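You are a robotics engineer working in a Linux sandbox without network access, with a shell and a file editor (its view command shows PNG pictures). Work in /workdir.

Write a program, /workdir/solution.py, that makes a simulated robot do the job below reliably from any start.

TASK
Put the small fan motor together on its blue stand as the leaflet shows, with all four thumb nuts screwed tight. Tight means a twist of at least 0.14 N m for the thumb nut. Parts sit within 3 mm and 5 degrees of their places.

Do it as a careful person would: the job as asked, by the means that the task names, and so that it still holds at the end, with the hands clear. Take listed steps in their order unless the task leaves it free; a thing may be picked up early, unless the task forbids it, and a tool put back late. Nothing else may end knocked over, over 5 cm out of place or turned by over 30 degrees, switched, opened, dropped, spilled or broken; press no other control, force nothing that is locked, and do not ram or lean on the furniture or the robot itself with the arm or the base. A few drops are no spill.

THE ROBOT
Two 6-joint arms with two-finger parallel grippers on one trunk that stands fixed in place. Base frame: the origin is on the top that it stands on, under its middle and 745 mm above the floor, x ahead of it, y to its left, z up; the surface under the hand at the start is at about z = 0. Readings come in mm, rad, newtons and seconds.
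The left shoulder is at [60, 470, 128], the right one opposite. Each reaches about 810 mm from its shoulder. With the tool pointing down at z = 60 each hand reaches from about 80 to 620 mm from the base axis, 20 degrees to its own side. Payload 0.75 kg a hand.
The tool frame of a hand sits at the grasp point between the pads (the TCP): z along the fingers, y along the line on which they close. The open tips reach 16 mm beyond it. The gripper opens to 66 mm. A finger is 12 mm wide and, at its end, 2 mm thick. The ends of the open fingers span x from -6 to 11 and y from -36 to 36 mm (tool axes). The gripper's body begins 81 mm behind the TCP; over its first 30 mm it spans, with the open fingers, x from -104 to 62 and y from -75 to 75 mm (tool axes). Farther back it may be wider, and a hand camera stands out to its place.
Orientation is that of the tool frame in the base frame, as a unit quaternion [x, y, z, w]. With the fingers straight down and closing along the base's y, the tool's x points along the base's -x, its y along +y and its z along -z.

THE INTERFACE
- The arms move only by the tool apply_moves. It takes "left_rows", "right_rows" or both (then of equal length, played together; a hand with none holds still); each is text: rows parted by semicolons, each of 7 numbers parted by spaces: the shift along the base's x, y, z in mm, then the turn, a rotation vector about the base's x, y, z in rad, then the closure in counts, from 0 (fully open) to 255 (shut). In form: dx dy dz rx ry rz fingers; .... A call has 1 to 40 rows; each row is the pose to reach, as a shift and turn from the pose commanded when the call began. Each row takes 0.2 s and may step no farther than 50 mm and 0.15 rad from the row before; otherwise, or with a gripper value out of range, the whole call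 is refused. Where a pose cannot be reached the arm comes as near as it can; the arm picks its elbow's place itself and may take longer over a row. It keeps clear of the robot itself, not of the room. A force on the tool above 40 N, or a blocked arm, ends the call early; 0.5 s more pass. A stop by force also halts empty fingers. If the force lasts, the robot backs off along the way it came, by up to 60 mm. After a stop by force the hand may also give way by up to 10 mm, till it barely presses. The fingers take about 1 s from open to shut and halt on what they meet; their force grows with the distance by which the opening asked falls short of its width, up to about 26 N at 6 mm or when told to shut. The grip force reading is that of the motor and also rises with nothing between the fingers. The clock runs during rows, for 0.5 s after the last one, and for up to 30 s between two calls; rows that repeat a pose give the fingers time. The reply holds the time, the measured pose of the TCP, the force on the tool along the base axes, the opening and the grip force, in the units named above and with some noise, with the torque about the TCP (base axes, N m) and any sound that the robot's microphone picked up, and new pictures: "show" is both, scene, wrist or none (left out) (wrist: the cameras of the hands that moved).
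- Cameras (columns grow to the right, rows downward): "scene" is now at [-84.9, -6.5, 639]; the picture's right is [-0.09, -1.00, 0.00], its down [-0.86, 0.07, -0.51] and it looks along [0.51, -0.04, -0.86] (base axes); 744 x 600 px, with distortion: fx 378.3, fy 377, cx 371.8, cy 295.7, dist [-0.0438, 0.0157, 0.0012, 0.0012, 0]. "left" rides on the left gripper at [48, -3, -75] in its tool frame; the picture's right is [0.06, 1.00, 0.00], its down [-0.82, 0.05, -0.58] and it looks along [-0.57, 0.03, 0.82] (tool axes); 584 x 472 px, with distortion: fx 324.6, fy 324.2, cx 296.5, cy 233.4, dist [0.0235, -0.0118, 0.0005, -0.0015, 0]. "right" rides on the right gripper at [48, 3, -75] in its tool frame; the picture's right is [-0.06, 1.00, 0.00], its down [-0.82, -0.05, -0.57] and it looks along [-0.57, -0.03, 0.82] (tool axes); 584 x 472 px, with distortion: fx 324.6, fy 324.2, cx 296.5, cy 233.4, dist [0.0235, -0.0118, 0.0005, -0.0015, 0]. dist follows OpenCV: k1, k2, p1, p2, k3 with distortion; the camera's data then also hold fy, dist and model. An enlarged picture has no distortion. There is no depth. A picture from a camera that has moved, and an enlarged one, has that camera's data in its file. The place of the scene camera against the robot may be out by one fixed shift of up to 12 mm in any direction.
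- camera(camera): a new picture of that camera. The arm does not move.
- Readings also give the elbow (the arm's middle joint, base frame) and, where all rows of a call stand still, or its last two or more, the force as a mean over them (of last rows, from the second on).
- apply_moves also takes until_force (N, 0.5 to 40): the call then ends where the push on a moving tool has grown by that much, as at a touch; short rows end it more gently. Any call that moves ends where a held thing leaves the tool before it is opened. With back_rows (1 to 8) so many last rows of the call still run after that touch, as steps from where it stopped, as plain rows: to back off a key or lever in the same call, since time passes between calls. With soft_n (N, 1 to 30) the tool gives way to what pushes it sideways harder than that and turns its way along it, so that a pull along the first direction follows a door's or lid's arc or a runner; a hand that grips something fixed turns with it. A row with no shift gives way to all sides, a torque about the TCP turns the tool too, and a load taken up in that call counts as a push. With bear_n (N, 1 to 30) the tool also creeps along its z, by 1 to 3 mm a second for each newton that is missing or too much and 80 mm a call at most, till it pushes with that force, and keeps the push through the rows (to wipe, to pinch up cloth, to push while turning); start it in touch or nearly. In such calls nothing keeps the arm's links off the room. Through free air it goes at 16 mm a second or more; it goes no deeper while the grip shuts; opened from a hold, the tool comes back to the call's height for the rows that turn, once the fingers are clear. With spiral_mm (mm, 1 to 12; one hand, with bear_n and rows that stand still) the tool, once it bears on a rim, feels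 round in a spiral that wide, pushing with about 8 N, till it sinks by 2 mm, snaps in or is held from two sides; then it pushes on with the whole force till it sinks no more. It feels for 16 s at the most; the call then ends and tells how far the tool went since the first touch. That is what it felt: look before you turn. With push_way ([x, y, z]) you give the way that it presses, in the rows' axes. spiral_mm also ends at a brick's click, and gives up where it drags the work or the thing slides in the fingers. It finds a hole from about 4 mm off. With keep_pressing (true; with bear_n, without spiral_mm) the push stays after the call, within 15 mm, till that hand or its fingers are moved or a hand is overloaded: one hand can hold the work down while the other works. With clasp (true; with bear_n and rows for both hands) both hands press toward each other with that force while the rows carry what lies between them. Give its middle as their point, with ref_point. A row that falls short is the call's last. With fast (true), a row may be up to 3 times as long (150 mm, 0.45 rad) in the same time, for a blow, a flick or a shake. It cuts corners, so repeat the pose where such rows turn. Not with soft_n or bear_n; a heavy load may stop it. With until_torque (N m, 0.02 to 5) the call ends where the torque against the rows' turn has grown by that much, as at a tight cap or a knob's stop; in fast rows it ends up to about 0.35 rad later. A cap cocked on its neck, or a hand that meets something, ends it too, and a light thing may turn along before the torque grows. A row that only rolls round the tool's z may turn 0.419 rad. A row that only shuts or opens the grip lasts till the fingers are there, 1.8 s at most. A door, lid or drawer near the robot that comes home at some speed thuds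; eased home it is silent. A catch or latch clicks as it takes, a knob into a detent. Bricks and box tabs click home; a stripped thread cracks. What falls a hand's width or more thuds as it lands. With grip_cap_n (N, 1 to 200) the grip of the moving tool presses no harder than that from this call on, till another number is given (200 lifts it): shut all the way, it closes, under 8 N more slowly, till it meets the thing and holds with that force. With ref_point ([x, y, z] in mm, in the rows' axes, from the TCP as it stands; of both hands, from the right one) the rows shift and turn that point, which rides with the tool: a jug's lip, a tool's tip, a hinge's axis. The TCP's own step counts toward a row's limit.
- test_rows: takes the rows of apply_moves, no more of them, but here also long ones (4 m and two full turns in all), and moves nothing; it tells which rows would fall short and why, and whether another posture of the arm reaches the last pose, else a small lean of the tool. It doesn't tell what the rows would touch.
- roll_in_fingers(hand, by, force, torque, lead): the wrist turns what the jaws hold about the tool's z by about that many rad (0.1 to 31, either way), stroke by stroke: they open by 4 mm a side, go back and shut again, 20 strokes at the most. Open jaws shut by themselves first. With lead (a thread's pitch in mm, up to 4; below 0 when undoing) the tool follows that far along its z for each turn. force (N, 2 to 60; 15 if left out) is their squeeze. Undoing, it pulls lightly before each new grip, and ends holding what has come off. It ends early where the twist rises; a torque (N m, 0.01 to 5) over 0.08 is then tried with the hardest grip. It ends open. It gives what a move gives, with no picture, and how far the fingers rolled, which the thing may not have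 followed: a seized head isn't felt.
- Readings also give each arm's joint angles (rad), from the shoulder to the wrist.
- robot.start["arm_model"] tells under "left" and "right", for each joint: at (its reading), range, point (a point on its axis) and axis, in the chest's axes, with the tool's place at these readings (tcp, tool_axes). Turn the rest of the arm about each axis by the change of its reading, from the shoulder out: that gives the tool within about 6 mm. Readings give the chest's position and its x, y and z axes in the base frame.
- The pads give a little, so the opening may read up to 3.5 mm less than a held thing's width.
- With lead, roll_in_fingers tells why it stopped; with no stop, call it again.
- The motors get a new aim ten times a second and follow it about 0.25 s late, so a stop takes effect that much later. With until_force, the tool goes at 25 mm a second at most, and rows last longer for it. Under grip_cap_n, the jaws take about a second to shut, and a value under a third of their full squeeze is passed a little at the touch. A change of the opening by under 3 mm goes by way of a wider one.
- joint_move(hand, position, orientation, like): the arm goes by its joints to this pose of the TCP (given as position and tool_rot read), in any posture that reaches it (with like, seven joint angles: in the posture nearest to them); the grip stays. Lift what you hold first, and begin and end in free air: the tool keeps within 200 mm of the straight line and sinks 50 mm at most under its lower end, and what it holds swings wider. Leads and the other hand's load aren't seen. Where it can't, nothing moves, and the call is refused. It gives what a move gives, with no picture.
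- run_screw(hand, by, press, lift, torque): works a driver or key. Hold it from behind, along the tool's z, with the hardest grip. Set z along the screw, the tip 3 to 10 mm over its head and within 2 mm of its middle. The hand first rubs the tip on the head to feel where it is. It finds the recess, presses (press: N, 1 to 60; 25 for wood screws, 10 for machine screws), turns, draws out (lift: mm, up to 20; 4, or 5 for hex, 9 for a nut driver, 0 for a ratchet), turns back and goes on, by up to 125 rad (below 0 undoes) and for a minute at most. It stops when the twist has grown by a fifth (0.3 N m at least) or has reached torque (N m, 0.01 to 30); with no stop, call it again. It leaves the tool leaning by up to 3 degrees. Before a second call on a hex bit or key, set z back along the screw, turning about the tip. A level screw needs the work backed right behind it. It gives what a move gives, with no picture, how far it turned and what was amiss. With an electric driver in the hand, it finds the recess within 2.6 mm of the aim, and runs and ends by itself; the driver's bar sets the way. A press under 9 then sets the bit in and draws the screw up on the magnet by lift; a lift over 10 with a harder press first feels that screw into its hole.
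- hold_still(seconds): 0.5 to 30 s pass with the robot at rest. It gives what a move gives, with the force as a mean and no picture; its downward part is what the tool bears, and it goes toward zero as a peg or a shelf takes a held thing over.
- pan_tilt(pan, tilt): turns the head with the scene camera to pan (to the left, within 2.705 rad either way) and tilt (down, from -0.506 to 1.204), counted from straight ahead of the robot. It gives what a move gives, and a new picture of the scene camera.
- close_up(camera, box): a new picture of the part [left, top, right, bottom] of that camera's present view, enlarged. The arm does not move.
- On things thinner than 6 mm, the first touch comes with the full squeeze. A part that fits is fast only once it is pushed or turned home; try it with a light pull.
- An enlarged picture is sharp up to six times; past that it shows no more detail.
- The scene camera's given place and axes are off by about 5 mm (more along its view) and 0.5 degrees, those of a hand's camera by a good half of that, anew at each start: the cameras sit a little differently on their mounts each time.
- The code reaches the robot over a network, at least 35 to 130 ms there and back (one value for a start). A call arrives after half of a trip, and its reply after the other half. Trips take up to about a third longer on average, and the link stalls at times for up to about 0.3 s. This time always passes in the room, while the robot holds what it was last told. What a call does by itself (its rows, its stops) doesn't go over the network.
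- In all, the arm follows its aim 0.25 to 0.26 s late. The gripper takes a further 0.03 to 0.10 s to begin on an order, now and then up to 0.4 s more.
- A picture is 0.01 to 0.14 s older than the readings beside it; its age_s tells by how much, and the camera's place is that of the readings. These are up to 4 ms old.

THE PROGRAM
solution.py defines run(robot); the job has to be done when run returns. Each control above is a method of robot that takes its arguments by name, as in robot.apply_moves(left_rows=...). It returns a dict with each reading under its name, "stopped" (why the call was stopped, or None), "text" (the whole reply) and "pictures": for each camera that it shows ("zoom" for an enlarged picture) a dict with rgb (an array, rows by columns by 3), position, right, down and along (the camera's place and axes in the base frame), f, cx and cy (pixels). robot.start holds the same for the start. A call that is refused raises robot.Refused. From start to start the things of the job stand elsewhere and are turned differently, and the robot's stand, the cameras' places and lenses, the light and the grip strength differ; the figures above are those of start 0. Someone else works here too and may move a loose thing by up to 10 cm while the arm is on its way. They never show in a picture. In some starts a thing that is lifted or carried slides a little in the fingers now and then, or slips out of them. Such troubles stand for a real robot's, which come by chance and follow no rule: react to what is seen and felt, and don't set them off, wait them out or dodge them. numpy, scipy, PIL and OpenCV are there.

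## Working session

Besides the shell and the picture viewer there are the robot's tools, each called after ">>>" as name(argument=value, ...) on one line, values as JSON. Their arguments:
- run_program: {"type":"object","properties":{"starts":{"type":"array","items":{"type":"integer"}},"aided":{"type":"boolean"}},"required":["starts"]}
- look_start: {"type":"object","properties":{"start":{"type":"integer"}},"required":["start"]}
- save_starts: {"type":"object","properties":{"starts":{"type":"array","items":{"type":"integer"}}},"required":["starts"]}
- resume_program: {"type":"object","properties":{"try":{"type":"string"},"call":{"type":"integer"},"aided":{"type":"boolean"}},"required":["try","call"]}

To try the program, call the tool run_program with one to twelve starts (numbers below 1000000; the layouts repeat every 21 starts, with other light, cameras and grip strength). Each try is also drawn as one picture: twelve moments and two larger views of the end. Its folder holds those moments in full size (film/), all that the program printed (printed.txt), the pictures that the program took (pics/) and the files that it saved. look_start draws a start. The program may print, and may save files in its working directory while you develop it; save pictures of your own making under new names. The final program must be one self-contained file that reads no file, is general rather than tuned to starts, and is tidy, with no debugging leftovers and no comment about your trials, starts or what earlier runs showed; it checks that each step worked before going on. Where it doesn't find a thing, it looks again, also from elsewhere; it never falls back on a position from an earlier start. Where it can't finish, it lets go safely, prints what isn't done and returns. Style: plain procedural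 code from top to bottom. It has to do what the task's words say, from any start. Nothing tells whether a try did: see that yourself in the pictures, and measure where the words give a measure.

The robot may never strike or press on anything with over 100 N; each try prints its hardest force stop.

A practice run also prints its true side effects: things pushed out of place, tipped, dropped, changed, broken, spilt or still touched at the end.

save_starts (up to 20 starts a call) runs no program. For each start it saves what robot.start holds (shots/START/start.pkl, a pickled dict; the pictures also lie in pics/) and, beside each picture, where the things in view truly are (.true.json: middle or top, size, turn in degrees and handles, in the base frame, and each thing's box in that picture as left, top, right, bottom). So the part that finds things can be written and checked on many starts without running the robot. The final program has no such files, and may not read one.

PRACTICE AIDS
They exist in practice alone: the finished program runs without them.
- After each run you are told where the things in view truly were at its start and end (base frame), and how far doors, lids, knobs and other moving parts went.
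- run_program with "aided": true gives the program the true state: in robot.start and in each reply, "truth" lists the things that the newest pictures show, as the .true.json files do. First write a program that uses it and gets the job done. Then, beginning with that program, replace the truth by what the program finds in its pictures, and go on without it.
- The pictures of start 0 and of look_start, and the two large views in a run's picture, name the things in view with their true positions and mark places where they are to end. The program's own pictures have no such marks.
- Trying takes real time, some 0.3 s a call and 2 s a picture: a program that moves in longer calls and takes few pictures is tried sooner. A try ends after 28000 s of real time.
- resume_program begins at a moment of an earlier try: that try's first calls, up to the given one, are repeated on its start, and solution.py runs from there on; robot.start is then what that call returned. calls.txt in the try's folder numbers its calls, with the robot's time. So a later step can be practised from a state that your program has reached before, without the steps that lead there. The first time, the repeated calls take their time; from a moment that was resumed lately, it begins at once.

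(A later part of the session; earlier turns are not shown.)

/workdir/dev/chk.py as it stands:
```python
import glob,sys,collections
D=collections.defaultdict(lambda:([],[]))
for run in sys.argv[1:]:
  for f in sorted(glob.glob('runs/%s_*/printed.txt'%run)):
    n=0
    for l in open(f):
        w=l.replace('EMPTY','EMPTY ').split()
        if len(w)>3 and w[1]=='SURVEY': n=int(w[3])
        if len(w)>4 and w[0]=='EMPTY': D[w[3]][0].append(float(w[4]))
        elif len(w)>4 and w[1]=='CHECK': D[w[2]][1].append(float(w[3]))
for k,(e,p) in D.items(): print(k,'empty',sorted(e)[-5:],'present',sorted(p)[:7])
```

```bash
cd /workdir && grep -h "CHECK rotor" runs/035_*/printed.txt | grep -v EMPTY | awk '$4<0.66' | sort -k4 -r | head -5 | cut -c1-100; python3 dev/chk.py 025 031 035 | cut -c1-200; python3 - <<'EOF'
import glob,collections
D=collections.defaultdict(list)
for f in glob.glob('/workdir/runs/03[135]_*/printed.txt')+glob.glob('/workdir/runs/025_*/printed.txt'):
    for l in open(f):
        if ' CHECK' in l and 'EMPTY' not in l and float(l.split()[3])>.33: D[l.split()[2]].append(float(l.split()[3]))
for k,v in D.items(): print(k,sorted(v)[:12])
EOF
W=170 ./lg 035 4 480 740 "travel|poise|steady|motor|shaft|STAND|SURVEY|lying" | head -30; W=170 ./lg 035 10 380 480 "travel|poise|steady|motor|shaft|STAND|SURVEY|lying"
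```

```text
 437.8 CHECK rotor 0.26 [ 0.   0.1 10.9] lean 0.6 lacking 1
 375.4 CHECK rotor 0.24 [0.  0.  0.5] lean 0.4 lacking 1
 278.5 CHECK rotor 0.17 [-0.   0.   7.3] lean 0.2 lacking 1
bush empty [0.23, 0.25, 0.25, 0.25, 0.27] present [0.11, 0.16, 0.16, 0.2, 0.22, 0.52, 0.52]
ring empty [0.24, 0.24, 0.25, 0.25, 0.27] present [0.2, 0.25, 0.51, 0.51, 0.51, 0.51, 0.54]
stator empty [0.22, 0.22, 0.22, 0.22, 0.23] present [0.77, 0.78, 0.78, 0.78, 0.79, 0.79, 0.79]
rotor empty [0.3, 0.3, 0.3, 0.31, 0.31] present [0.17, 0.24, 0.26, 0.28, 0.28, 0.29, 0.67]
spacer empty [0.23, 0.23, 0.23, 0.24, 0.24] present [0.2, 0.63, 0.63, 0.64, 0.65, 0.65, 0.65]
bell empty [0.17, 0.18, 0.18, 0.19, 0.19] present [0.14, 0.68, 0.86, 0.86, 0.86, 0.86, 0.86]
cover empty [0.18, 0.18, 0.18, 0.18, 0.18] present [0.14, 0.15, 0.68, 0.69, 0.69, 0.69, 0.7]
nut empty [0.15, 0.21, 0.23, 0.23, 0.24] present [0.6, 0.6, 0.6, 0.61, 0.61, 0.61, 0.62]
bush [0.51, 0.52, 0.52, 0.52, 0.52, 0.53, 0.53, 0.53, 0.53, 0.53, 0.54, 0.54]
ring [0.51, 0.51, 0.51, 0.51, 0.52, 0.54, 0.54, 0.56, 0.57, 0.57, 0.57, 0.58]
stator [0.77, 0.78, 0.78, 0.78, 0.79, 0.79, 0.79, 0.79, 0.79, 0.79, 0.8, 0.8]
rotor [0.67, 0.68, 0.68, 0.69, 0.69, 0.69, 0.7, 0.7, 0.7, 0.7, 0.7, 0.7]
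spacer [0.63, 0.63, 0.63, 0.64, 0.65, 0.65, 0.65, 0.66, 0.66, 0.66, 0.66, 0.66]
bell [0.68, 0.85, 0.86, 0.86, 0.86, 0.86, 0.86, 0.86, 0.86, 0.86, 0.86, 0.86]
cover [0.68, 0.69, 0.69, 0.69, 0.69, 0.69, 0.7, 0.7, 0.7, 0.7, 0.7, 0.7]
nut [0.6, 0.6, 0.6, 0.6, 0.6, 0.61, 0.61, 0.61, 0.61, 0.61, 0.61, 0.62]
 489.3 inspect bell 0.91 [370.7 156.1 36.7] [2.4 0.6 -2.2] lean 29
 489.3 PLAN bell {'hand': 'left', 'tilt': 0, 'width': 66, 'way': 'direct'} turn 0 cost 9
 508.6 at grasp [1.4 6.3 6.8] depth -8.6
 528.5 TROUBLE the bell has moved work>do_step>pick>reach_round>see_lying
 550.5 inspect bell 0.19 [370.7 156.1 34.2] [2. -0.9 -0.4] lean 29
 550.5 TROUBLE the bell is not where it was seen work>do_step>inspect
 555.5 STRAY bell 0.61 [-0.4 0.1 69.4] lean 0
 574.9 inspect bell 0.65 [346.3 85.9 78.4] [-0. -0.2 -0.4] lean 0
 574.9 PLAN bell {'hand': 'left', 'tilt': 10, 'width': 66, 'way': 'direct'} turn 0 cost 11
 592.3 at grasp [0.4 -0.2 -0.4] depth 0.3
 593.9 shut 57.9 33.2
 597.5 held bell w 57.9 0.50 0.49 0.43 0.18 [-0.1 -0.1 -0.5] [-0.1 -0. 0.1]
 597.5 place left (0, 0) 270 cost 3.2
 603.2 held bell w 57.9 0.51 0.50 0.45 0.17 [0. -0. 0.1] [-0. -0.1 -0. ]
 610.0 held bell w 57.9 0.52 0.51 0.46 0.17 [-0. 0. -0.] [0. 0. 0.]
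 618.6 ENTER bell 142 try 0 depth 3.6 [0.6 -0.4 138.4] [-0. 0.] F [-0.1, 0.1, -1.7]
 621.2 held bell w 57.9 0.52 0.51 0.46 0.20 [-0. -0. 0.] [0. -0. 0.]
 632.5 ENTER bell 118 try 0 depth 3.6 [0.3 0.6 114.4] [-0.3 0.2] F [-0.5, 0.8, -2.7]
 637.9 held bell w 57.9 0.42 0.41 0.36 0.14 [0.1 -0. -0.1] [-0. 0.1 -0. ]
 637.9 LOWERED bell left -4.3 stuck 0 [-0.2 0.7 73.7] [0.2 -0.5] F [2.1, -2.1, -1.9]
 648.8 CHECK bell 0.14 [-0. 0. -0.] lean 0.3 lacking 1
 661.7 inspect bell 0.81 [347. 204.8 17.8] [0.5 -0.1 0.6] lean 180
 661.7 PLAN bell {'hand': 'left', 'tilt': 140, 'width': 66, 'way': 'relay'} turn 270 cost 94
 680.4 at grasp [-0.7 -0.6 0.2] depth -0.6
 682.5 shut 57.5 33.5
 684.1 held bell w 57.5 0.73 0.72 0.67 0.67 [0. -0. -0.] [0. -0.2 0.1]
 684.1 relay left -> ('left', 0) at [154. 174. 29.] tilt 140 cost 6.0
 693.5 held bell w 57.5 0.76 0.75 0.70 0.70 [0.1 -0. 0.1] [-0.2 -0.3 -0. ]
 701.4 set down 4 -0.5416689462740223
 722.1 inspect bell 0.84 [164.1 176.9 28.5] [-0.5 -0.1 0.2] lean 90
 397.3 inspect rotor 0.49 [379.5 -102.6 22.1] [4.9 2.6 -4.6] lean 93
 397.3 PLAN rotor {'hand': 'right', 'tilt': 20, 'width': 40, 'way': 'rough'} turn 330 cost 117
 414.7 at grasp [-1. 1.1 -1.7] depth 1.9
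 416.4 shut 9.6 32.9
 418.0 held rotor w 7.0 0.31 0.30 0.25 0.57 [-1.8 0.2 0.6] [0.2 -4.3 -0.1]
 418.0 relay right -> ('right', 35) at [250. -126. 24.] tilt 109 cost 1.8
 422.2 held rotor w 7.1 0.19 0.38 0.59 0.58 [-2.5 0.1 -0.2] [0. -12.4 -0.1]
 432.6 set down 8 -5.147886352627879
 457.1 inspect rotor 0.25 [308. -7.4 37.9] [3.4 -6.6 -0.4] lean 91
 457.1 TROUBLE the rotor is not where it was seen work>do_step>inspect
 480.0 inspect rotor 0.46 [305.5 -125.9 21.7] [3.5 -0.6 -0.3] lean 92
 480.0 PLAN rotor {'hand': 'right', 'tilt': 50, 'width': 40, 'way': 'direct'} turn 0 cost 32
```

```bash
cd /workdir && wc -l src/*.py && ls
```

```text
    78 src/a_base.py
   120 src/b_shapes.py
    94 src/c_parts.py
   174 src/d_fit.py
    37 src/e_kin.py
   251 src/f_arm.py
    78 src/g_look.py
   132 src/h_room.py
   195 src/i_plan.py
    86 src/j_know.py
    83 src/k_motor.py
   125 src/l_pick.py
    75 src/m_put.py
   112 src/n_nut.py
   290 src/p_survey.py
    91 src/y_run.py
  2021 total
build.py
dev
lg
mont.py
pics
runs
shots
solution.py
src
start0
view
```

```bash
cd /workdir && cat src/j_know.py src/k_motor.py
```

```text
# ---------------------------------------------------------------- recognising a loose part

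# The other leans, in degrees, at which a part can come to rest, and how many headings to try for each.
RESTS = {"bush": ((45, 8), (90, 9)), "ring": ((38, 8), (90, 7)), "spacer": ((50, 8), (90, 7)),
         "nut": ((73, 16), (180, 1)), "rotor": ((97, 40),), "stator": ((14, 4), (90, 11)),
         "bell": ((11, 4), (90, 22), (180, 1)), "cover": ((10, 4),), "holder": ()}
SURE, LIKELY = 0.52, 0.42


def middle_of(kind):
    return DOTS[kind][:, 2].max() / 2 * EZ


def extent(kind):
    return np.linalg.norm(DOTS[kind] - middle_of(kind), axis=1).max()


def centre(thing):
    return carry(thing["pose"], middle_of(thing["kind"]))


def apart(a, b):
    return norm(centre(a) - centre(b))


def sunk(cell, points):
    """By how much points have to be raised to rest on the floor; what is under a high ledge lies beside it."""
    return min(10.0, (floor_at(cell, points, -2) - points[:, 2]).max())


def laid(cell, kind, R, view, point):
    """The pose with the given axes that rests on the floor, with its middle on the line of sight to a point."""
    sight, P = point - view["pose"][:3, 3], (DOTS[kind] - middle_of(kind)) @ R.T
    middles = point + np.outer(np.r_[125:-2:-1] - P[:, 2].min() - point[2], sight / sight[2])
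    feet = middles + P[:, 2].min() * EZ
    middle = middles[np.argmax(feet[:, 2] < floor_at(cell, feet))]
    for _ in range(2):
        middle = middle + sight / sight[2] * sunk(cell, middle + P)
    return frame(middle - R @ middle_of(kind), R)


def tidied(kind, T):
    """The same pose in its plainest form: level if nearly so, and a round part's x in the plane of its lean."""
    middle, R = carry(T, middle_of(kind)), T[:3, :3]
    if kind in ("bush", "ring", "spacer", "stator") and R[2, 2] < 0:
        R = R @ rot(np.pi * EX)
    if kind not in ("stator", "bell", "cover"):
        angle = lean(R) * (lean(R) > (3 if kind == "rotor" else 14) * DEG)
        R = rot(np.arctan2(R[1, 2], R[0, 2]) * (angle > 0) * EZ) @ rot(angle * EY)
    return frame(middle - R @ middle_of(kind), R)


def recognise(cell, kind, view, point, doubt, enough=0.75):
    """Finds how a part lies near a point, trying it upright first. Gives its pose and the agreement."""
    scale = view["f"] / norm(point - view["pose"][:3, 3])
    shrink = int(np.clip(scale * np.ptp(DOTS[kind], axis=0).mean() / 28, 1, 8))
    reaches = [reach for reach in COARSE if reach <= 2 + 3 * shrink]
    spins = np.arange(6 if kind in ("stator", "bell", "cover") else 1) * 15 * DEG
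    best = (frame(point), 0.0)
    for rests in (((0, 1),), RESTS[kind]):
        guesses = [slide(SHAPES[kind], laid(cell, kind, rot(way * EZ) @ rot(angle * DEG * EY) @ rot(spin * EZ), view, point),
                         view, doubt, shrink)
                   for angle, count in rests for way in np.arange(count) * 2 * np.pi / count for spin in spins
                   if angle != 90 or not spin]
        for T, _ in sorted(guesses, key=lambda guess: -guess[1])[:4]:
            T = laid(cell, kind, T[:3, :3], view, carry(T, middle_of(kind)))
            expected = belief(T, (5, 5, view["height doubt"]), 0.003 if kind == "rotor" and lean(T) < 1 else 0.2, carry(T, middle_of(kind)))
            best = max(best, discounted(SHAPES[kind], view, *fit(SHAPES[kind], T, [view], expected, reaches)), key=lambda found: found[1])
        if best[1] > enough:
            break
    return tidied(kind, best[0]), best[1]


def recognise_perched(cell, kind, view):
    """Finds how a large part has come to rest on the motor's rods or in its bore. Gives its pose and the agreement."""
    if extent(kind) < 20:
        return frame(), 0.0
    shape, step = SHAPES[kind], next(step for step in STEPS if step["kind"] == kind)
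    tilts = [0 * EZ] + [angle * way for angle in (0.2, 0.4, 0.6) for way in AROUND]
    guesses = [discounted(shape, view, *slide(shape, cell["stand"] @ frame(z * EZ, rot(tilt) @ rot(spin * DEG * EZ)), view, 16, 6))
               for z in np.arange(step["seat"] + 8, step["mouths"][0] + 9, 16) for tilt in tilts
               for spin in ((0, 30, 60) if PARTS[kind]["fold"] else (0,))]
    return max((discounted(shape, view, *fit(shape, T, [view], belief(T, 5, 0.2), COARSE))
                for T, _ in sorted(guesses, key=lambda guess: -guess[1])[:10]), key=lambda found: found[1])


# ---------------------------------------------------------------- seeing the motor and what a hand holds

SHAFT_END = rod(4, -30, 0.7, bevel=1, step=0.7, rims=(0, 1))
PADS = np.array([TIP[0], 0, 12])


def motor_shape(cell, rotor=True):
    """The stand with the parts that are on it. The rotor has too much play to do more than hide things."""
    shapes = {**SHAPES, "rotor": solid_only(SHAPES["rotor"]) if rotor else join()}
    return join(STAND, *[moved(shapes[step["kind"]], (*step["at"], step["seat"])) for step in cell["fitted"]])


def behind_motor(cell, view, drift=np.eye(4), rotor=True):
    return {**view, "screens": view["screens"] + placed_solids(motor_shape(cell, rotor), drift @ cell["stand"])}


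def track(shape, T, view, expected, doubt):
    """Fits a shape that is most likely at a pose but may be so many mm away."""
    near, far = (fit(shape, guess, [view], expected, COARSE) for guess in (T, slide(shape, T, view, doubt, 3)[0]))
    return far if far[1] > near[1] + 0.03 else near


def see_shaft(cell, view, drift=np.eye(4)):
    """Notes how far the top of the rotor's shaft leans from the motor's axis."""
    T = drift @ cell["stand"] @ frame((*cell["shaft"], SHAFT_TOP))
    view = behind_motor(cell, view, drift, rotor=False)
    if not hidden(T[None, :3, 3], view["pose"][:3, 3], view["screens"])[0]:
        T, agreement = track(SHAFT_END, T, view, belief(T, (1.5, 1.5, 0.05), 0.001), 4)
        draw(cell, view, SHAFT_END, T, "shaft")  # DEV
        log(cell, "shaft %.2f" % agreement, (inv(drift @ cell["stand"]) @ T)[:3, 3])  # DEV
        if agreement > 0.45:
            cell["shaft"] = (inv(drift @ cell["stand"]) @ T)[:2, 3].clip(-5, 5)


def see_motor(cell, hand):
    """Notes by what drift the motor, as the hand's camera now sees it, differs from where it stands. Gives the view."""
    arm = cell[hand]
    S = arm["drift"] @ cell["stand"]
    view = look(cell, hand, carry(S, 75 * EZ), 85)
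    if arm["holds"]:
        view["screens"] += placed_solids(SHAPES[arm["holds"]], view["tool"] @ arm["grip"])
    T, agreement = track(motor_shape(cell), S, view, belief(S, 2, (0.003, 0.003, 0.02), carry(S, 60 * EZ)), 6)
    draw(cell, view, motor_shape(cell), T, "motor")  # DEV
    log(cell, "motor %.2f" % agreement, carry(inv(cell["stand"]) @ T, 100 * EZ) - 100 * EZ, rotvec(T @ inv(cell["stand"])) / DEG)  # DEV
    if agreement < 0.2 and len(seen_edges(motor_shape(cell), S, view)[0]) > 100:
        raise RuntimeError("the motor is not where it stood")
    if agreement > 0.42:
        arm["drift"] = T @ inv(cell["stand"])
    return view


def still_holds(cell, hand):
    return cell[hand]["holds"] and opening(cell, hand) > 4


def holds_squarely(cell, hand):
    return abs(opening(cell, hand) - PARTS[cell[hand]["holds"]]["shut"]) < 2.5


def see_held(cell, hand, anyhow=False):
    """Measures how the held part sits in the fingers, where it may have slid or swung."""
    arm, tool = cell[hand], tool_pose(cell, hand)
    kind, T, pads = arm["holds"], tool @ arm["grip"], carry(tool, PADS)
    if not holds_squarely(cell, hand):
        if anyhow and still_holds(cell, hand):
            return
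        raise RuntimeError("the %s is not properly in the fingers" % kind)
    shape, give = SHAPES[kind], 0.002 if extent(kind) < 20 else 0.02
    free = look(cell, hand, carry(T, middle_of(kind)), extent(kind) + 7)
    view = behind_motor(cell, free, arm["drift"])
    slid, *swung = (slide(shape, turned(T, 0.12 * k * tool[:3, 1], pads), view, 7, 4) for k in (0, -1, 1, -2, 2, -3, 3))
    swung = max(swung, key=lambda guess: guess[1])
    found = []
    for guess, swinging, handicap in ((T, give, 0), (slid[0], give, 0.01), (slid[0], 0.2, 0.06), (swung[0], 0.2, 0.06)):
        U, agreement = fit(shape, guess, [view], belief(T, (1.5, 0.3, 1.5), (give, swinging, give), pads, tool[:3, :3]), COARSE[2:])
        found.append((agreement * shown(shape, U, view, free) - handicap, U))
    merit, T = max(found, key=lambda each: each[0])
    draw(cell, view, shape, T, "held")  # DEV
    log(cell, "held", kind, "w", opening(cell, hand), "%.2f %.2f %.2f %.2f" % tuple(a for a, _ in found), carry(inv(tool) @ T @ inv(arm["grip"]), PADS) - PADS, rotvec(inv(tool) @ T @ inv(arm["grip"])) / DEG)  # DEV
    if merit > 0.3:
        arm["grip"] = inv(tool) @ T
```

```bash
cd /workdir && cat src/p_survey.py src/y_run.py
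```

```text
# ---------------------------------------------------------------- surveying the table

# The things in the order in which they are looked for, and how wide and how clear a patch of colour each makes.
PATCHES = {"stator": (50, 0.1), "cover": (80, 0.5), "bell": (56, 0.4), "holder": (30, 0.5), "nut": (20, 0.12),
           "bush": (14, 0.5), "spacer": (14, 0.45), "rotor": (28, 0.35), "ring": (26, 0.5)}
HEAD_POSES = ((0.0, 0.8), (0.0, 1.0), (0.3, 0.85), (-0.3, 0.85))
WORK_AREA = np.array(list(itertools.product((45, 700), (-480, 560), (0, 40))), float)


def scene_mosaic(cell):
    """One sharp view of the whole work area, put together from enlarged pictures of the scene camera."""
    lens, f = cell["scene"], 1700.0
    size = np.array(lens["rgb"].shape[1::-1])
    corners = project(lens, WORK_AREA)
    low, high = corners.min(0).clip(1), np.minimum(corners.max(0), size - 1)
    tile = size * lens["f"] / f
    c = (lens["c"] - low) * f / lens["f"]
    rgb = np.zeros((*((high - low) * f / lens["f"]).astype(int)[::-1], 3), np.uint8)
    for corner in itertools.product(*[np.linspace(a, b - t, int((b - a) / t / 0.95) + 1) for a, b, t in zip(low, high, tile)]):
        picture = ask(cell, "close_up", camera="scene", box=np.r_[corner, corner + tile].tolist())["pictures"]["zoom"]
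        k = f / picture["f"]
        M = np.array([[k, 0, c[0] - k * picture["cx"]], [0, k, c[1] - k * picture["cy"]]])
        cv2.warpAffine(np.ascontiguousarray(picture["rgb"]), M, rgb.shape[1::-1], rgb, borderMode=cv2.BORDER_TRANSPARENT)
    return {"rgb": rgb, "f": f, "c": c, "pose": lens["pose"], "screens": [], "height doubt": 1.5}


def cropped(view, point, radius):
    half = view["f"] * radius / carry(inv(view["pose"]), point)[2]
    size = np.array(view["rgb"].shape[1::-1])
    low = np.clip(project(view, point) - half, 0, size - 32).astype(int)
    high = np.clip(project(view, point) + half, low + 32, size).astype(int)
    rgb = view["rgb"][low[1]:high[1], low[0]:high[0]]
    return {"rgb": rgb, "image": smoothed(rgb), "c": view["c"] - low, **{key: view[key] for key in ("f", "pose", "screens", "height doubt")}}


def colour_chart(view):
    """The view at about a pixel a mm, with masks of where it has each thing's colour, judged against the wood."""
    shrink = view["f"] / norm(at_height(view, np.divide(view["rgb"].shape[1::-1], 2), 0) - view["pose"][:3, 3])
    rgb = cv2.resize(view["rgb"], None, fx=1 / shrink, fy=1 / shrink, interpolation=cv2.INTER_AREA)
    r, g, b = cv2.split(np.log(smoothed(rgb) + 4))
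    wood = (r > g) & (g > b + 0.15) & (g < b + 0.6)
    red, yellow, light = (v - np.median(v[wood] if wood.any() else v) for v in (r - g, g - b, g))
    grey, copper = yellow < -0.15, (red > 0.22) & (yellow > 0.45 * red) & (yellow < 2 * red)
    chart = {"rgb": rgb, "f": view["f"] / shrink, "c": (view["c"] + 0.5) / shrink - 0.5, "pose": view["pose"],
            "stand": (yellow < -0.33) & (red < -0.22), "leaflet": grey & (light > 0), "strange": np.hypot(red, yellow) > 0.14,
            "stator": copper, "bush": copper, "cover": grey & (light < -0.35), "bell": grey, "rotor": yellow < -0.12,
            "ring": yellow < -0.07, "nut": (yellow > 0.4) & (yellow > 2.2 * red), "spacer": (red > 0.35) & (yellow < 0.3 * red),
            "holder": (red > 0.07) & (red < 0.3) & (yellow < 2 * red)}
    floor = at_height(chart, np.dstack(np.meshgrid(np.r_[2:r.shape[1]:4], np.r_[2:r.shape[0]:4])), 20)
    free = ((floor > WORK_AREA[0]) & (floor < WORK_AREA[-1])).all(2)
    free &= ~hidden(floor.reshape(-1, 3), view["pose"][:3, 3], view["screens"]).reshape(free.shape)
    chart["free"] = cv2.resize(np.uint8(free), r.shape[::-1], interpolation=cv2.INTER_NEAREST)
    for at in SHOULDER.values():
        blot(chart, OWN_DOTS[np.linalg.norm(OWN_DOTS - at, axis=1) < 200])
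    return chart


def blot(chart, points):
    """Marks what a thing covers in the chart as accounted for."""
    points = points[carry(inv(chart["pose"]), points)[:, 2] > 20]
    if len(points):
        hull = cv2.convexHull(project(chart, points).astype(np.int32))
        cv2.fillConvexPoly(chart["free"], hull, 0)
        cv2.polylines(chart["free"], [hull], True, 0, 3)


def opened(mask, size):
    return cv2.morphologyEx(np.uint8(mask), cv2.MORPH_OPEN, np.ones((size, size), np.uint8))


def patches(chart, kind, size, most):
    """The pixels at which there are patches of a thing's colour and about its size, the clearest first."""
    labels = cv2.connectedComponents(np.uint8(chart[kind]))[1]
    core = opened(chart[kind], int(1.6 * size))
    too_large = cv2.dilate(core, np.ones((size, size), np.uint8)) * np.isin(labels, labels[core > 0])
    mask = np.float32(chart[kind] * chart["free"] * (1 - 0.8 * too_large))
    heat, pixels = cv2.blur(mask, (size, size)) - cv2.blur(mask, (2 * size, 2 * size)), []
    while len(pixels) < most and heat.max() > 0.05:
        pixels.append(cv2.minMaxLoc(heat)[3])
        cv2.circle(heat, pixels[-1], int(0.85 * size), 0, -1)
    return pixels


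def stands_out(chart, kind, T):
    """By how much more of a thing's outline than of its surroundings has the thing's colour."""
    inside = np.zeros_like(chart["free"])
    points = DOTS[kind][DOTS[kind][:, 2] < 50]
    cv2.fillConvexPoly(inside, cv2.convexHull(project(chart, carry(T, points)).astype(np.int32)), 1)
    around = (cv2.dilate(inside, np.ones((13, 13), np.uint8)) - inside) * chart["free"]
    return chart[kind][inside > 0].sum() / (inside.sum() + 1) - chart[kind][around > 0].sum() / (around.sum() + 1)


def spot(cell, view, chart, kind, count):
    """Up to so many things of a kind that a view shows."""
    found, (size, clearness) = [], PATCHES[kind]
    for pixel in patches(chart, kind, size, count + 14):
        if sum(thing["agreement"] > SURE for thing in found) < count:
            point, doubt = at_height(chart, pixel, 22), 36 if kind == "rotor" else 6 + size / 4
            T, agreement = recognise(cell, kind, cropped(view, point, 1.3 * extent(kind) + 2 * doubt), point, doubt, 0.65)
            thing = {"kind": kind, "pose": T}
            agreement -= 0.06 * sum(other["kind"] == kind and apart(thing, other) < 30 for other in cell["mistakes"])
            found.append({**thing, "agreement": agreement * (stands_out(chart, kind, T) > clearness)})
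            found = [a for a in found if not any(b["agreement"] > a["agreement"] and apart(a, b) < 0.7 * size for b in found)]
    found = sorted((thing for thing in found if thing["agreement"] > LIKELY), key=lambda thing: -thing["agreement"])[:count]
    for thing in found:
        blot(chart, carry(thing["pose"], DOTS[kind]))
    return found


def find_stand(cell, view, chart):
    """Finds the stand and its board. That they stand level on the table corrects the scene camera's place."""
    guesses = []
    for pixel in patches(chart, "stand", 120, 3):
        point = at_height(chart, pixel, BOARD_TOP + 16) - 16 * EZ
        near = cropped(view, point + 50 * EZ, 150)
        guesses += [(*slide(STAND, frame(point, rot(turn * DEG * EZ)), near, 40, 5), near) for turn in range(-90, 90, 6)]
    T, agreement = max((fit(STAND, T, [near], belief(T, 20, 0.2), COARSE)
                        for T, _, near in sorted(guesses, key=lambda guess: -guess[1])[:3]),
                       key=lambda found: found[1], default=(None, 0))
    if agreement < LIKELY:
        raise RuntimeError("the stand is not in sight")
    cell["stand"] = levelled(T)
    view["pose"] = chart["pose"] = cell["scene"]["pose"] = cell["stand"] @ inv(T) @ view["pose"]
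    whole = {**chart, "image": smoothed(chart["rgb"]), "screens": []}
    guesses = [slide(BOARD, cell["stand"] @ frame(R=rot(turn * DEG * EZ)), whole, 60)[0] for turn in (0, 90)]
    cell["board"] = levelled(max((fit(BOARD, T, [whole], belief(levelled(T), (20, 20, 0.01), (1e-4, 1e-4, 0.1)), COARSE)
                                  for T in guesses), key=lambda found: found[1])[0])


def leaflet_dots(chart):
    """Points on the leaflet, which leans back from the lower edge of the largest white patch."""
    count, labels, stats, _ = cv2.connectedComponentsWithStats(
        cv2.morphologyEx(chart["leaflet"] * chart["free"], cv2.MORPH_CLOSE, np.ones((3, 3), np.uint8)))
    if count < 2 or stats[1:, cv2.CC_STAT_WIDTH].max() < 150:
        return np.zeros((0, 3))
    white = labels == 1 + np.argmax(stats[1:, cv2.CC_STAT_WIDTH])
    columns = np.flatnonzero(white.any(0))
    edge = at_height(chart, np.column_stack([columns, len(white) - np.argmax(white[::-1, columns], 0)]), 0)
    lines = [(a, unit(np.cross(EZ, b - a))) for a, b in zip(edge[::5], edge[len(edge) // 2::5])]
    foot = max((edge[np.abs((edge - a) @ back) < 3] for a, back in lines), key=len)
    along, middle = unit(foot[-1] - foot[0]), (foot[-1] + foot[0]) / 2
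    return np.array([middle + s * along + z * (EZ + 0.52 * np.cross(EZ, along))
                     for s in np.linspace(-212, 212, 31) for z in np.linspace(0, 265, 20)])


def heap_dots(chart):
    """Points over whatever else lies about, taken to be a heap that rises from its edge."""
    depth = cv2.distanceTransform(opened(chart["strange"] * chart["free"], 24), cv2.DIST_L2, 3)
    pixels = 8 * np.argwhere(depth[::8, ::8] > 0)
    heights = np.minimum(8 + 0.9 * depth[pixels[:, 0], pixels[:, 1]], 100)
    points = at_height(chart, pixels[:, ::-1], heights[:, None])
    return points[cKDTree(OWN_DOTS).query(points)[0] > 60]


def lacking(cell, kind):
    """How many things of a kind are neither on the motor nor known to lie somewhere."""
    known = sum(thing["kind"] == kind for thing in cell["fitted"] + cell["loose"])
    return max(1, sum(step["kind"] == kind for step in STEPS)) - known


def gather(cell, view, chart, kinds):
    """Adds the lacking things that a view shows to the loose ones."""
    for points in [cell["leaflet"]] + [carry(thing["pose"], DOTS[thing["kind"]]) for thing in cell["loose"]]:
        blot(chart, points)
    for kind in kinds:
        cell["loose"] += [thing for thing in spot(cell, behind_motor(cell, view), chart, kind, lacking(cell, kind))
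                          if all(apart(thing, other) > 10 for other in cell["loose"])]


def blot_motor(cell, chart):
    points = motor_dots({**cell, "fitted": cell["fitted"] + [cell["begun"]] * bool(cell["begun"])})
    blot(chart, points[(points[:, 2] > 26) & (points[:, 2] < 50)])
    blot(chart, points[points[:, 2] > 40])
    chart["free"] &= 1 - cv2.dilate(opened(chart["stand"], 5), np.ones((5, 5), np.uint8))


def follow_stand(cell):
    """Measures anew where the stand is, as it is loose. Gives the view of the motor."""
    S, begun, shape = cell["stand"], cell["begun"], motor_shape(cell)
    for _ in range(2):
        view = enlarged(cell, "scene", cell["scene"], carry(S, 65 * EZ), 110)
        screens = placed_solids(SHAPES[begun["kind"]], home({"stand": S}, begun)) if begun else []
        T, agreement = track(shape, S, {**view, "screens": screens}, belief(S, (20, 20, 0.02), (1e-4, 1e-4, 0.2)), 25)
        draw(cell, view, shape, T, "stand")  # DEV
        log(cell, "STAND %.2f" % agreement, (T - cell["stand"])[:3, 3], "%.1f" % (heading(T) / DEG))  # DEV
        if agreement > (0.25 if norm((T - cell["stand"])[:3, 3]) < 2 else 0.38):
            cell["stand"] = levelled(T)
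            return view
        wide = enlarged(cell, "scene", cell["scene"], carry(S, 65 * EZ), 200)
        T = max((slide(shape, S @ frame(R=rot(turn * DEG * EZ)), wide, 120) for turn in range(-100, 101, 5)),
                key=lambda guess: guess[1])[0]
        S = levelled(frame(at_height(wide, project(wide, T[:3, 3]), BOARD_TOP), T[:3, :3]))
    raise RuntimeError("the motor is not to be found")


def is_home(cell, step, T):
    off, fold = inv(home(cell, step)) @ T, PARTS[step["kind"]]["fold"]
    return (norm(off[:2, 3]) < 2 and abs(off[2, 3]) < 2 and lean(off) < 4 * DEG and (step["kind"] != "nut" or step in cell["tight"])
            and (not fold or abs(wrap(heading(off), 2 * np.pi / fold)) < 4 * DEG))


def check_begun(cell, view):
    """Looks whether the part that was last brought to the motor is home, or is stuck on the way."""
    step = cell["begun"]
    kind, seen = step["kind"], (frame(), 0.0)
    view = behind_motor(cell, view)
    for z in np.arange(step["seat"], step["mouths"][0] + 3, 2.5):
        T = home(cell, step, z)
        found = fit(SHAPES[kind], T, [view], belief(T, (0.15, 0.15, 1), 0.01), COARSE[3:])
        seen = found if found[1] > seen[1] + 0.03 else seen
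    T, agreement = seen
    draw(cell, view, SHAPES[kind], T, "check")  # DEV
    log(cell, "CHECK", kind, "%.2f" % agreement, (T - home(cell, step))[:3, 3], "lean %.1f" % (lean(T) / DEG), "lacking", lacking(cell, kind))  # DEV
    if agreement < 0.38:
        cell["begun"] = None
    elif is_home(cell, step, T):
        cell["fitted"].append(step)
        cell["begun"] = None
    else:
        cell["loose"].append({"kind": kind, "pose": T, "on motor": True})


def portrait(cell, view):
    """The motor's picture at a pixel a mm, with a point on each pixel's line of sight."""
    points = carry(cell["stand"], 55 * EZ) + np.dstack(np.meshgrid(np.r_[-85:86], np.r_[-85:86], 0)) @ view["pose"][:3, :3].T
    return np.log(sample(cv2.blur(view["image"], (3, 3)), project(view, points)) + 15), points


def see_stray(cell, view, kind):
    """Looks for a part that has fallen on the motor, where its picture has changed."""
    picture, points = portrait(cell, view)
    view, size = behind_motor(cell, view), PATCHES[kind][0]
    heat = cv2.blur(np.float32(opened(np.linalg.norm(picture - cell["portrait"], axis=2) > 0.15, 3)), (size, size))
    found = []
    while len(found) < 3 and heat.max() > 0.25:
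        column, row = cv2.minMaxLoc(heat)[3]
        found.append(recognise(cell, kind, view, points[row, column], 36 if kind == "rotor" else size / 3))
        cv2.circle(heat, (column, row), size, 0, -1)
    if found:
        found.append(recognise_perched(cell, kind, view))
    T, agreement = max(found, key=lambda each: each[1], default=(frame(), 0))
    draw(cell, view, SHAPES[kind], T, "stray")  # DEV
    log(cell, "STRAY", kind, "%.2f" % agreement, carry(inv(cell["stand"]) @ T, middle_of(kind)), "lean %.0f" % (lean(T) / DEG))  # DEV
    return [{"kind": kind, "pose": T, "on motor": True}] * (agreement > 0.3)


def survey(cell):
    """Finds with the scene camera where everything is. What it can't see is taken to lie where it lay."""
    if "stand" not in cell:
        pan, tilt = next(cell["head poses"])
        cell["scene"] = make_view(ask(cell, "pan_tilt", pan=pan, tilt=tilt)["pictures"]["scene"])
    view = scene_mosaic(cell)
    chart = colour_chart(view)
    if "stand" not in cell:
        find_stand(cell, view, chart)
    motor_view, fitted = follow_stand(cell), len(cell["fitted"])
    earlier, cell["loose"] = [thing for thing in cell["loose"] if not thing.get("on motor")], []
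    if cell["begun"]:
        check_begun(cell, motor_view)
    if any(step["kind"] == "rotor" for step in cell["fitted"]):
        see_shaft(cell, motor_view)
    check_empty(cell, motor_view)  # DEV
    blot_motor(cell, chart)
    cell["leaflet"] = leaflet_dots(chart)
    gather(cell, view, chart, PATCHES)
    blot(chart, motor_dots(cell))
    cell["heaps"] = heap_dots(chart)
    for thing in earlier:
        if lacking(cell, thing["kind"]) and all(apart(thing, other) > 15 for other in cell["loose"]):
            cell["loose"].append({**thing, "unseen": True})
    if len(cell["fitted"]) > fitted or "portrait" not in cell:
        cell["portrait"] = portrait(cell, motor_view)[0]
    elif lacking(cell, next_steps(cell)[0]["kind"]):
        cell["loose"] += see_stray(cell, motor_view, next_steps(cell)[0]["kind"])
    log_survey(cell, chart)  # DEV


def search(cell, kind):
    """Looks with the hands' cameras for a part that the scene camera doesn't show, first round the motor."""
    spots = [cell["stand"][:3, 3] + step for step in ((90, 40, 0), (90, -40, 0))]
    for point in spots + [np.array([x, y, 0.0]) for y in (330, 130, -100, -300) for x in (450, 220)]:
        hand = "left" if point[1] > cell["stand"][1, 3] else "right"
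        if lacking(cell, kind) and attempt(cell, watch, hand, point, 0.0, 240):
            view = look(cell, hand, point, 300)
            chart = colour_chart(view)
            blot_motor(cell, chart)
            gather(cell, view, chart, [kind])
            log_survey(cell, chart)  # DEV


# ---------------------------------------------------------------- the job

def new_cell(robot):
    cell = {"robot": robot, "reading": dict(robot.start), "fitted": [], "loose": [], "failed grips": [],
            "mistakes": [], "begun": None, "tight": [], "shaft": np.zeros(2), "head poses": itertools.cycle(HEAD_POSES)}
    for hand in SIDE:
        cell[hand] = new_arm(cell, hand)
    return cell


def calibrate(cell, hand):
    for turn, distance, tilt in ((0, 260, 20), (-0.8, 210, 30), (0.8, 210, 30), (0, 190, 10)):
        watch(cell, hand, carry(cell["stand"], 50 * EZ), turn, distance, tilt)
        sight_stand(cell, hand, 30)


def next_steps(cell):
    """The step that is due; the nuts may go on in any order."""
    steps = [step for step in STEPS if step not in cell["fitted"]]
    return steps if steps and steps[0]["kind"] == "nut" else steps[:1]


def free_hands(cell):
    """Sets down what a hand still holds and takes both arms out of the way."""
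    for hand in SIDE:
        if still_holds(cell, hand):
            rise(cell, hand)
            see_held(cell, hand, anyhow=True)
            set_down(cell, hand, plan_relay(cell, hand, next_steps(cell)))
        elif cell[hand]["holds"] or cell[hand]["width"] < opening(cell, hand) - 2:
            let_go(cell, hand)
        park(cell, hand)


def do_step(cell, steps):
    """Fetches a part and puts it on, or first to a spot from which it can be taken better."""
    kind = steps[0]["kind"]
    search(cell, kind)
    things = [thing for thing in cell["loose"] if thing["kind"] == kind]
    if not things:
        raise RuntimeError("no %s is to be found" % kind)
    things = [thing for thing in things if thing.get("on motor")] or [thing for thing in things if not thing.get("unseen")] or things
    if kind == "nut" and cell["begun"]:
        cell["loose"] = [thing for thing in cell["loose"] if thing is not things[0]]
        return resume_nut(cell, cell["begun"], things[0]["pose"][2, 3] - BOARD_TOP)
    options = place_options(cell, steps)
    plan = plan_pick(cell, things, options)
    thing = plan.get("thing", things[0])
    hand = plan.get("hand", "left" if centre(thing)[1] > 0 else "right")
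    for _ in SIDE:
        inspect(cell, hand, thing)
        plan = plan_pick(cell, [thing], options)
        if plan["cost"] == np.inf:
            raise RuntimeError("no hand can take the %s" % kind)
        if plan["hand"] == hand:
            break
        hand = plan["hand"]
    log(cell, "PLAN", kind, {key: plan[key] for key in ("hand", "tilt", "width", "way")}, "turn %.0f cost %.0f" % (plan["turn"] / DEG, plan["cost"]))  # DEV
    cell["loose"].sort(key=lambda other: other is thing)
    park(cell, OTHER[hand])
    pick(cell, plan)
    place = plan_place(cell, hand, steps) if plan["way"] == "direct" and holds_squarely(cell, hand) else None
    if place:
        put_on(cell, hand, *place)
    else:
        set_down(cell, hand, plan_relay(cell, hand, steps))


def work(cell):
    """Looks how far the job has got, and does what comes next."""
    free_hands(cell)
    survey(cell)
    if len(cell["fitted"]) >= STOP: return  # DEV
    untrained = [hand for hand in SIDE if len(cell[hand]["sightings"]) < 3]
    for hand in untrained:
        calibrate(cell, hand)
    if next_steps(cell) and not untrained:
        do_step(cell, next_steps(cell))


def run(robot):
    cell, tries = new_cell(robot), [0] * len(STEPS)
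    while next_steps(cell) and tries[len(cell["fitted"])] < 14:
        if len(cell["fitted"]) >= STOP: break  # DEV
        tries[len(cell["fitted"])] += 1
        attempt(cell, work)
    for _ in range(3):
        attempt(cell, free_hands)
    undone = [step["kind"] for step in STEPS if step not in cell["fitted"]]
    print("Not done: " + ", ".join(undone) if undone else "The motor is together and its four nuts are tight.")
    print(" " * 3000)  # DEV
```

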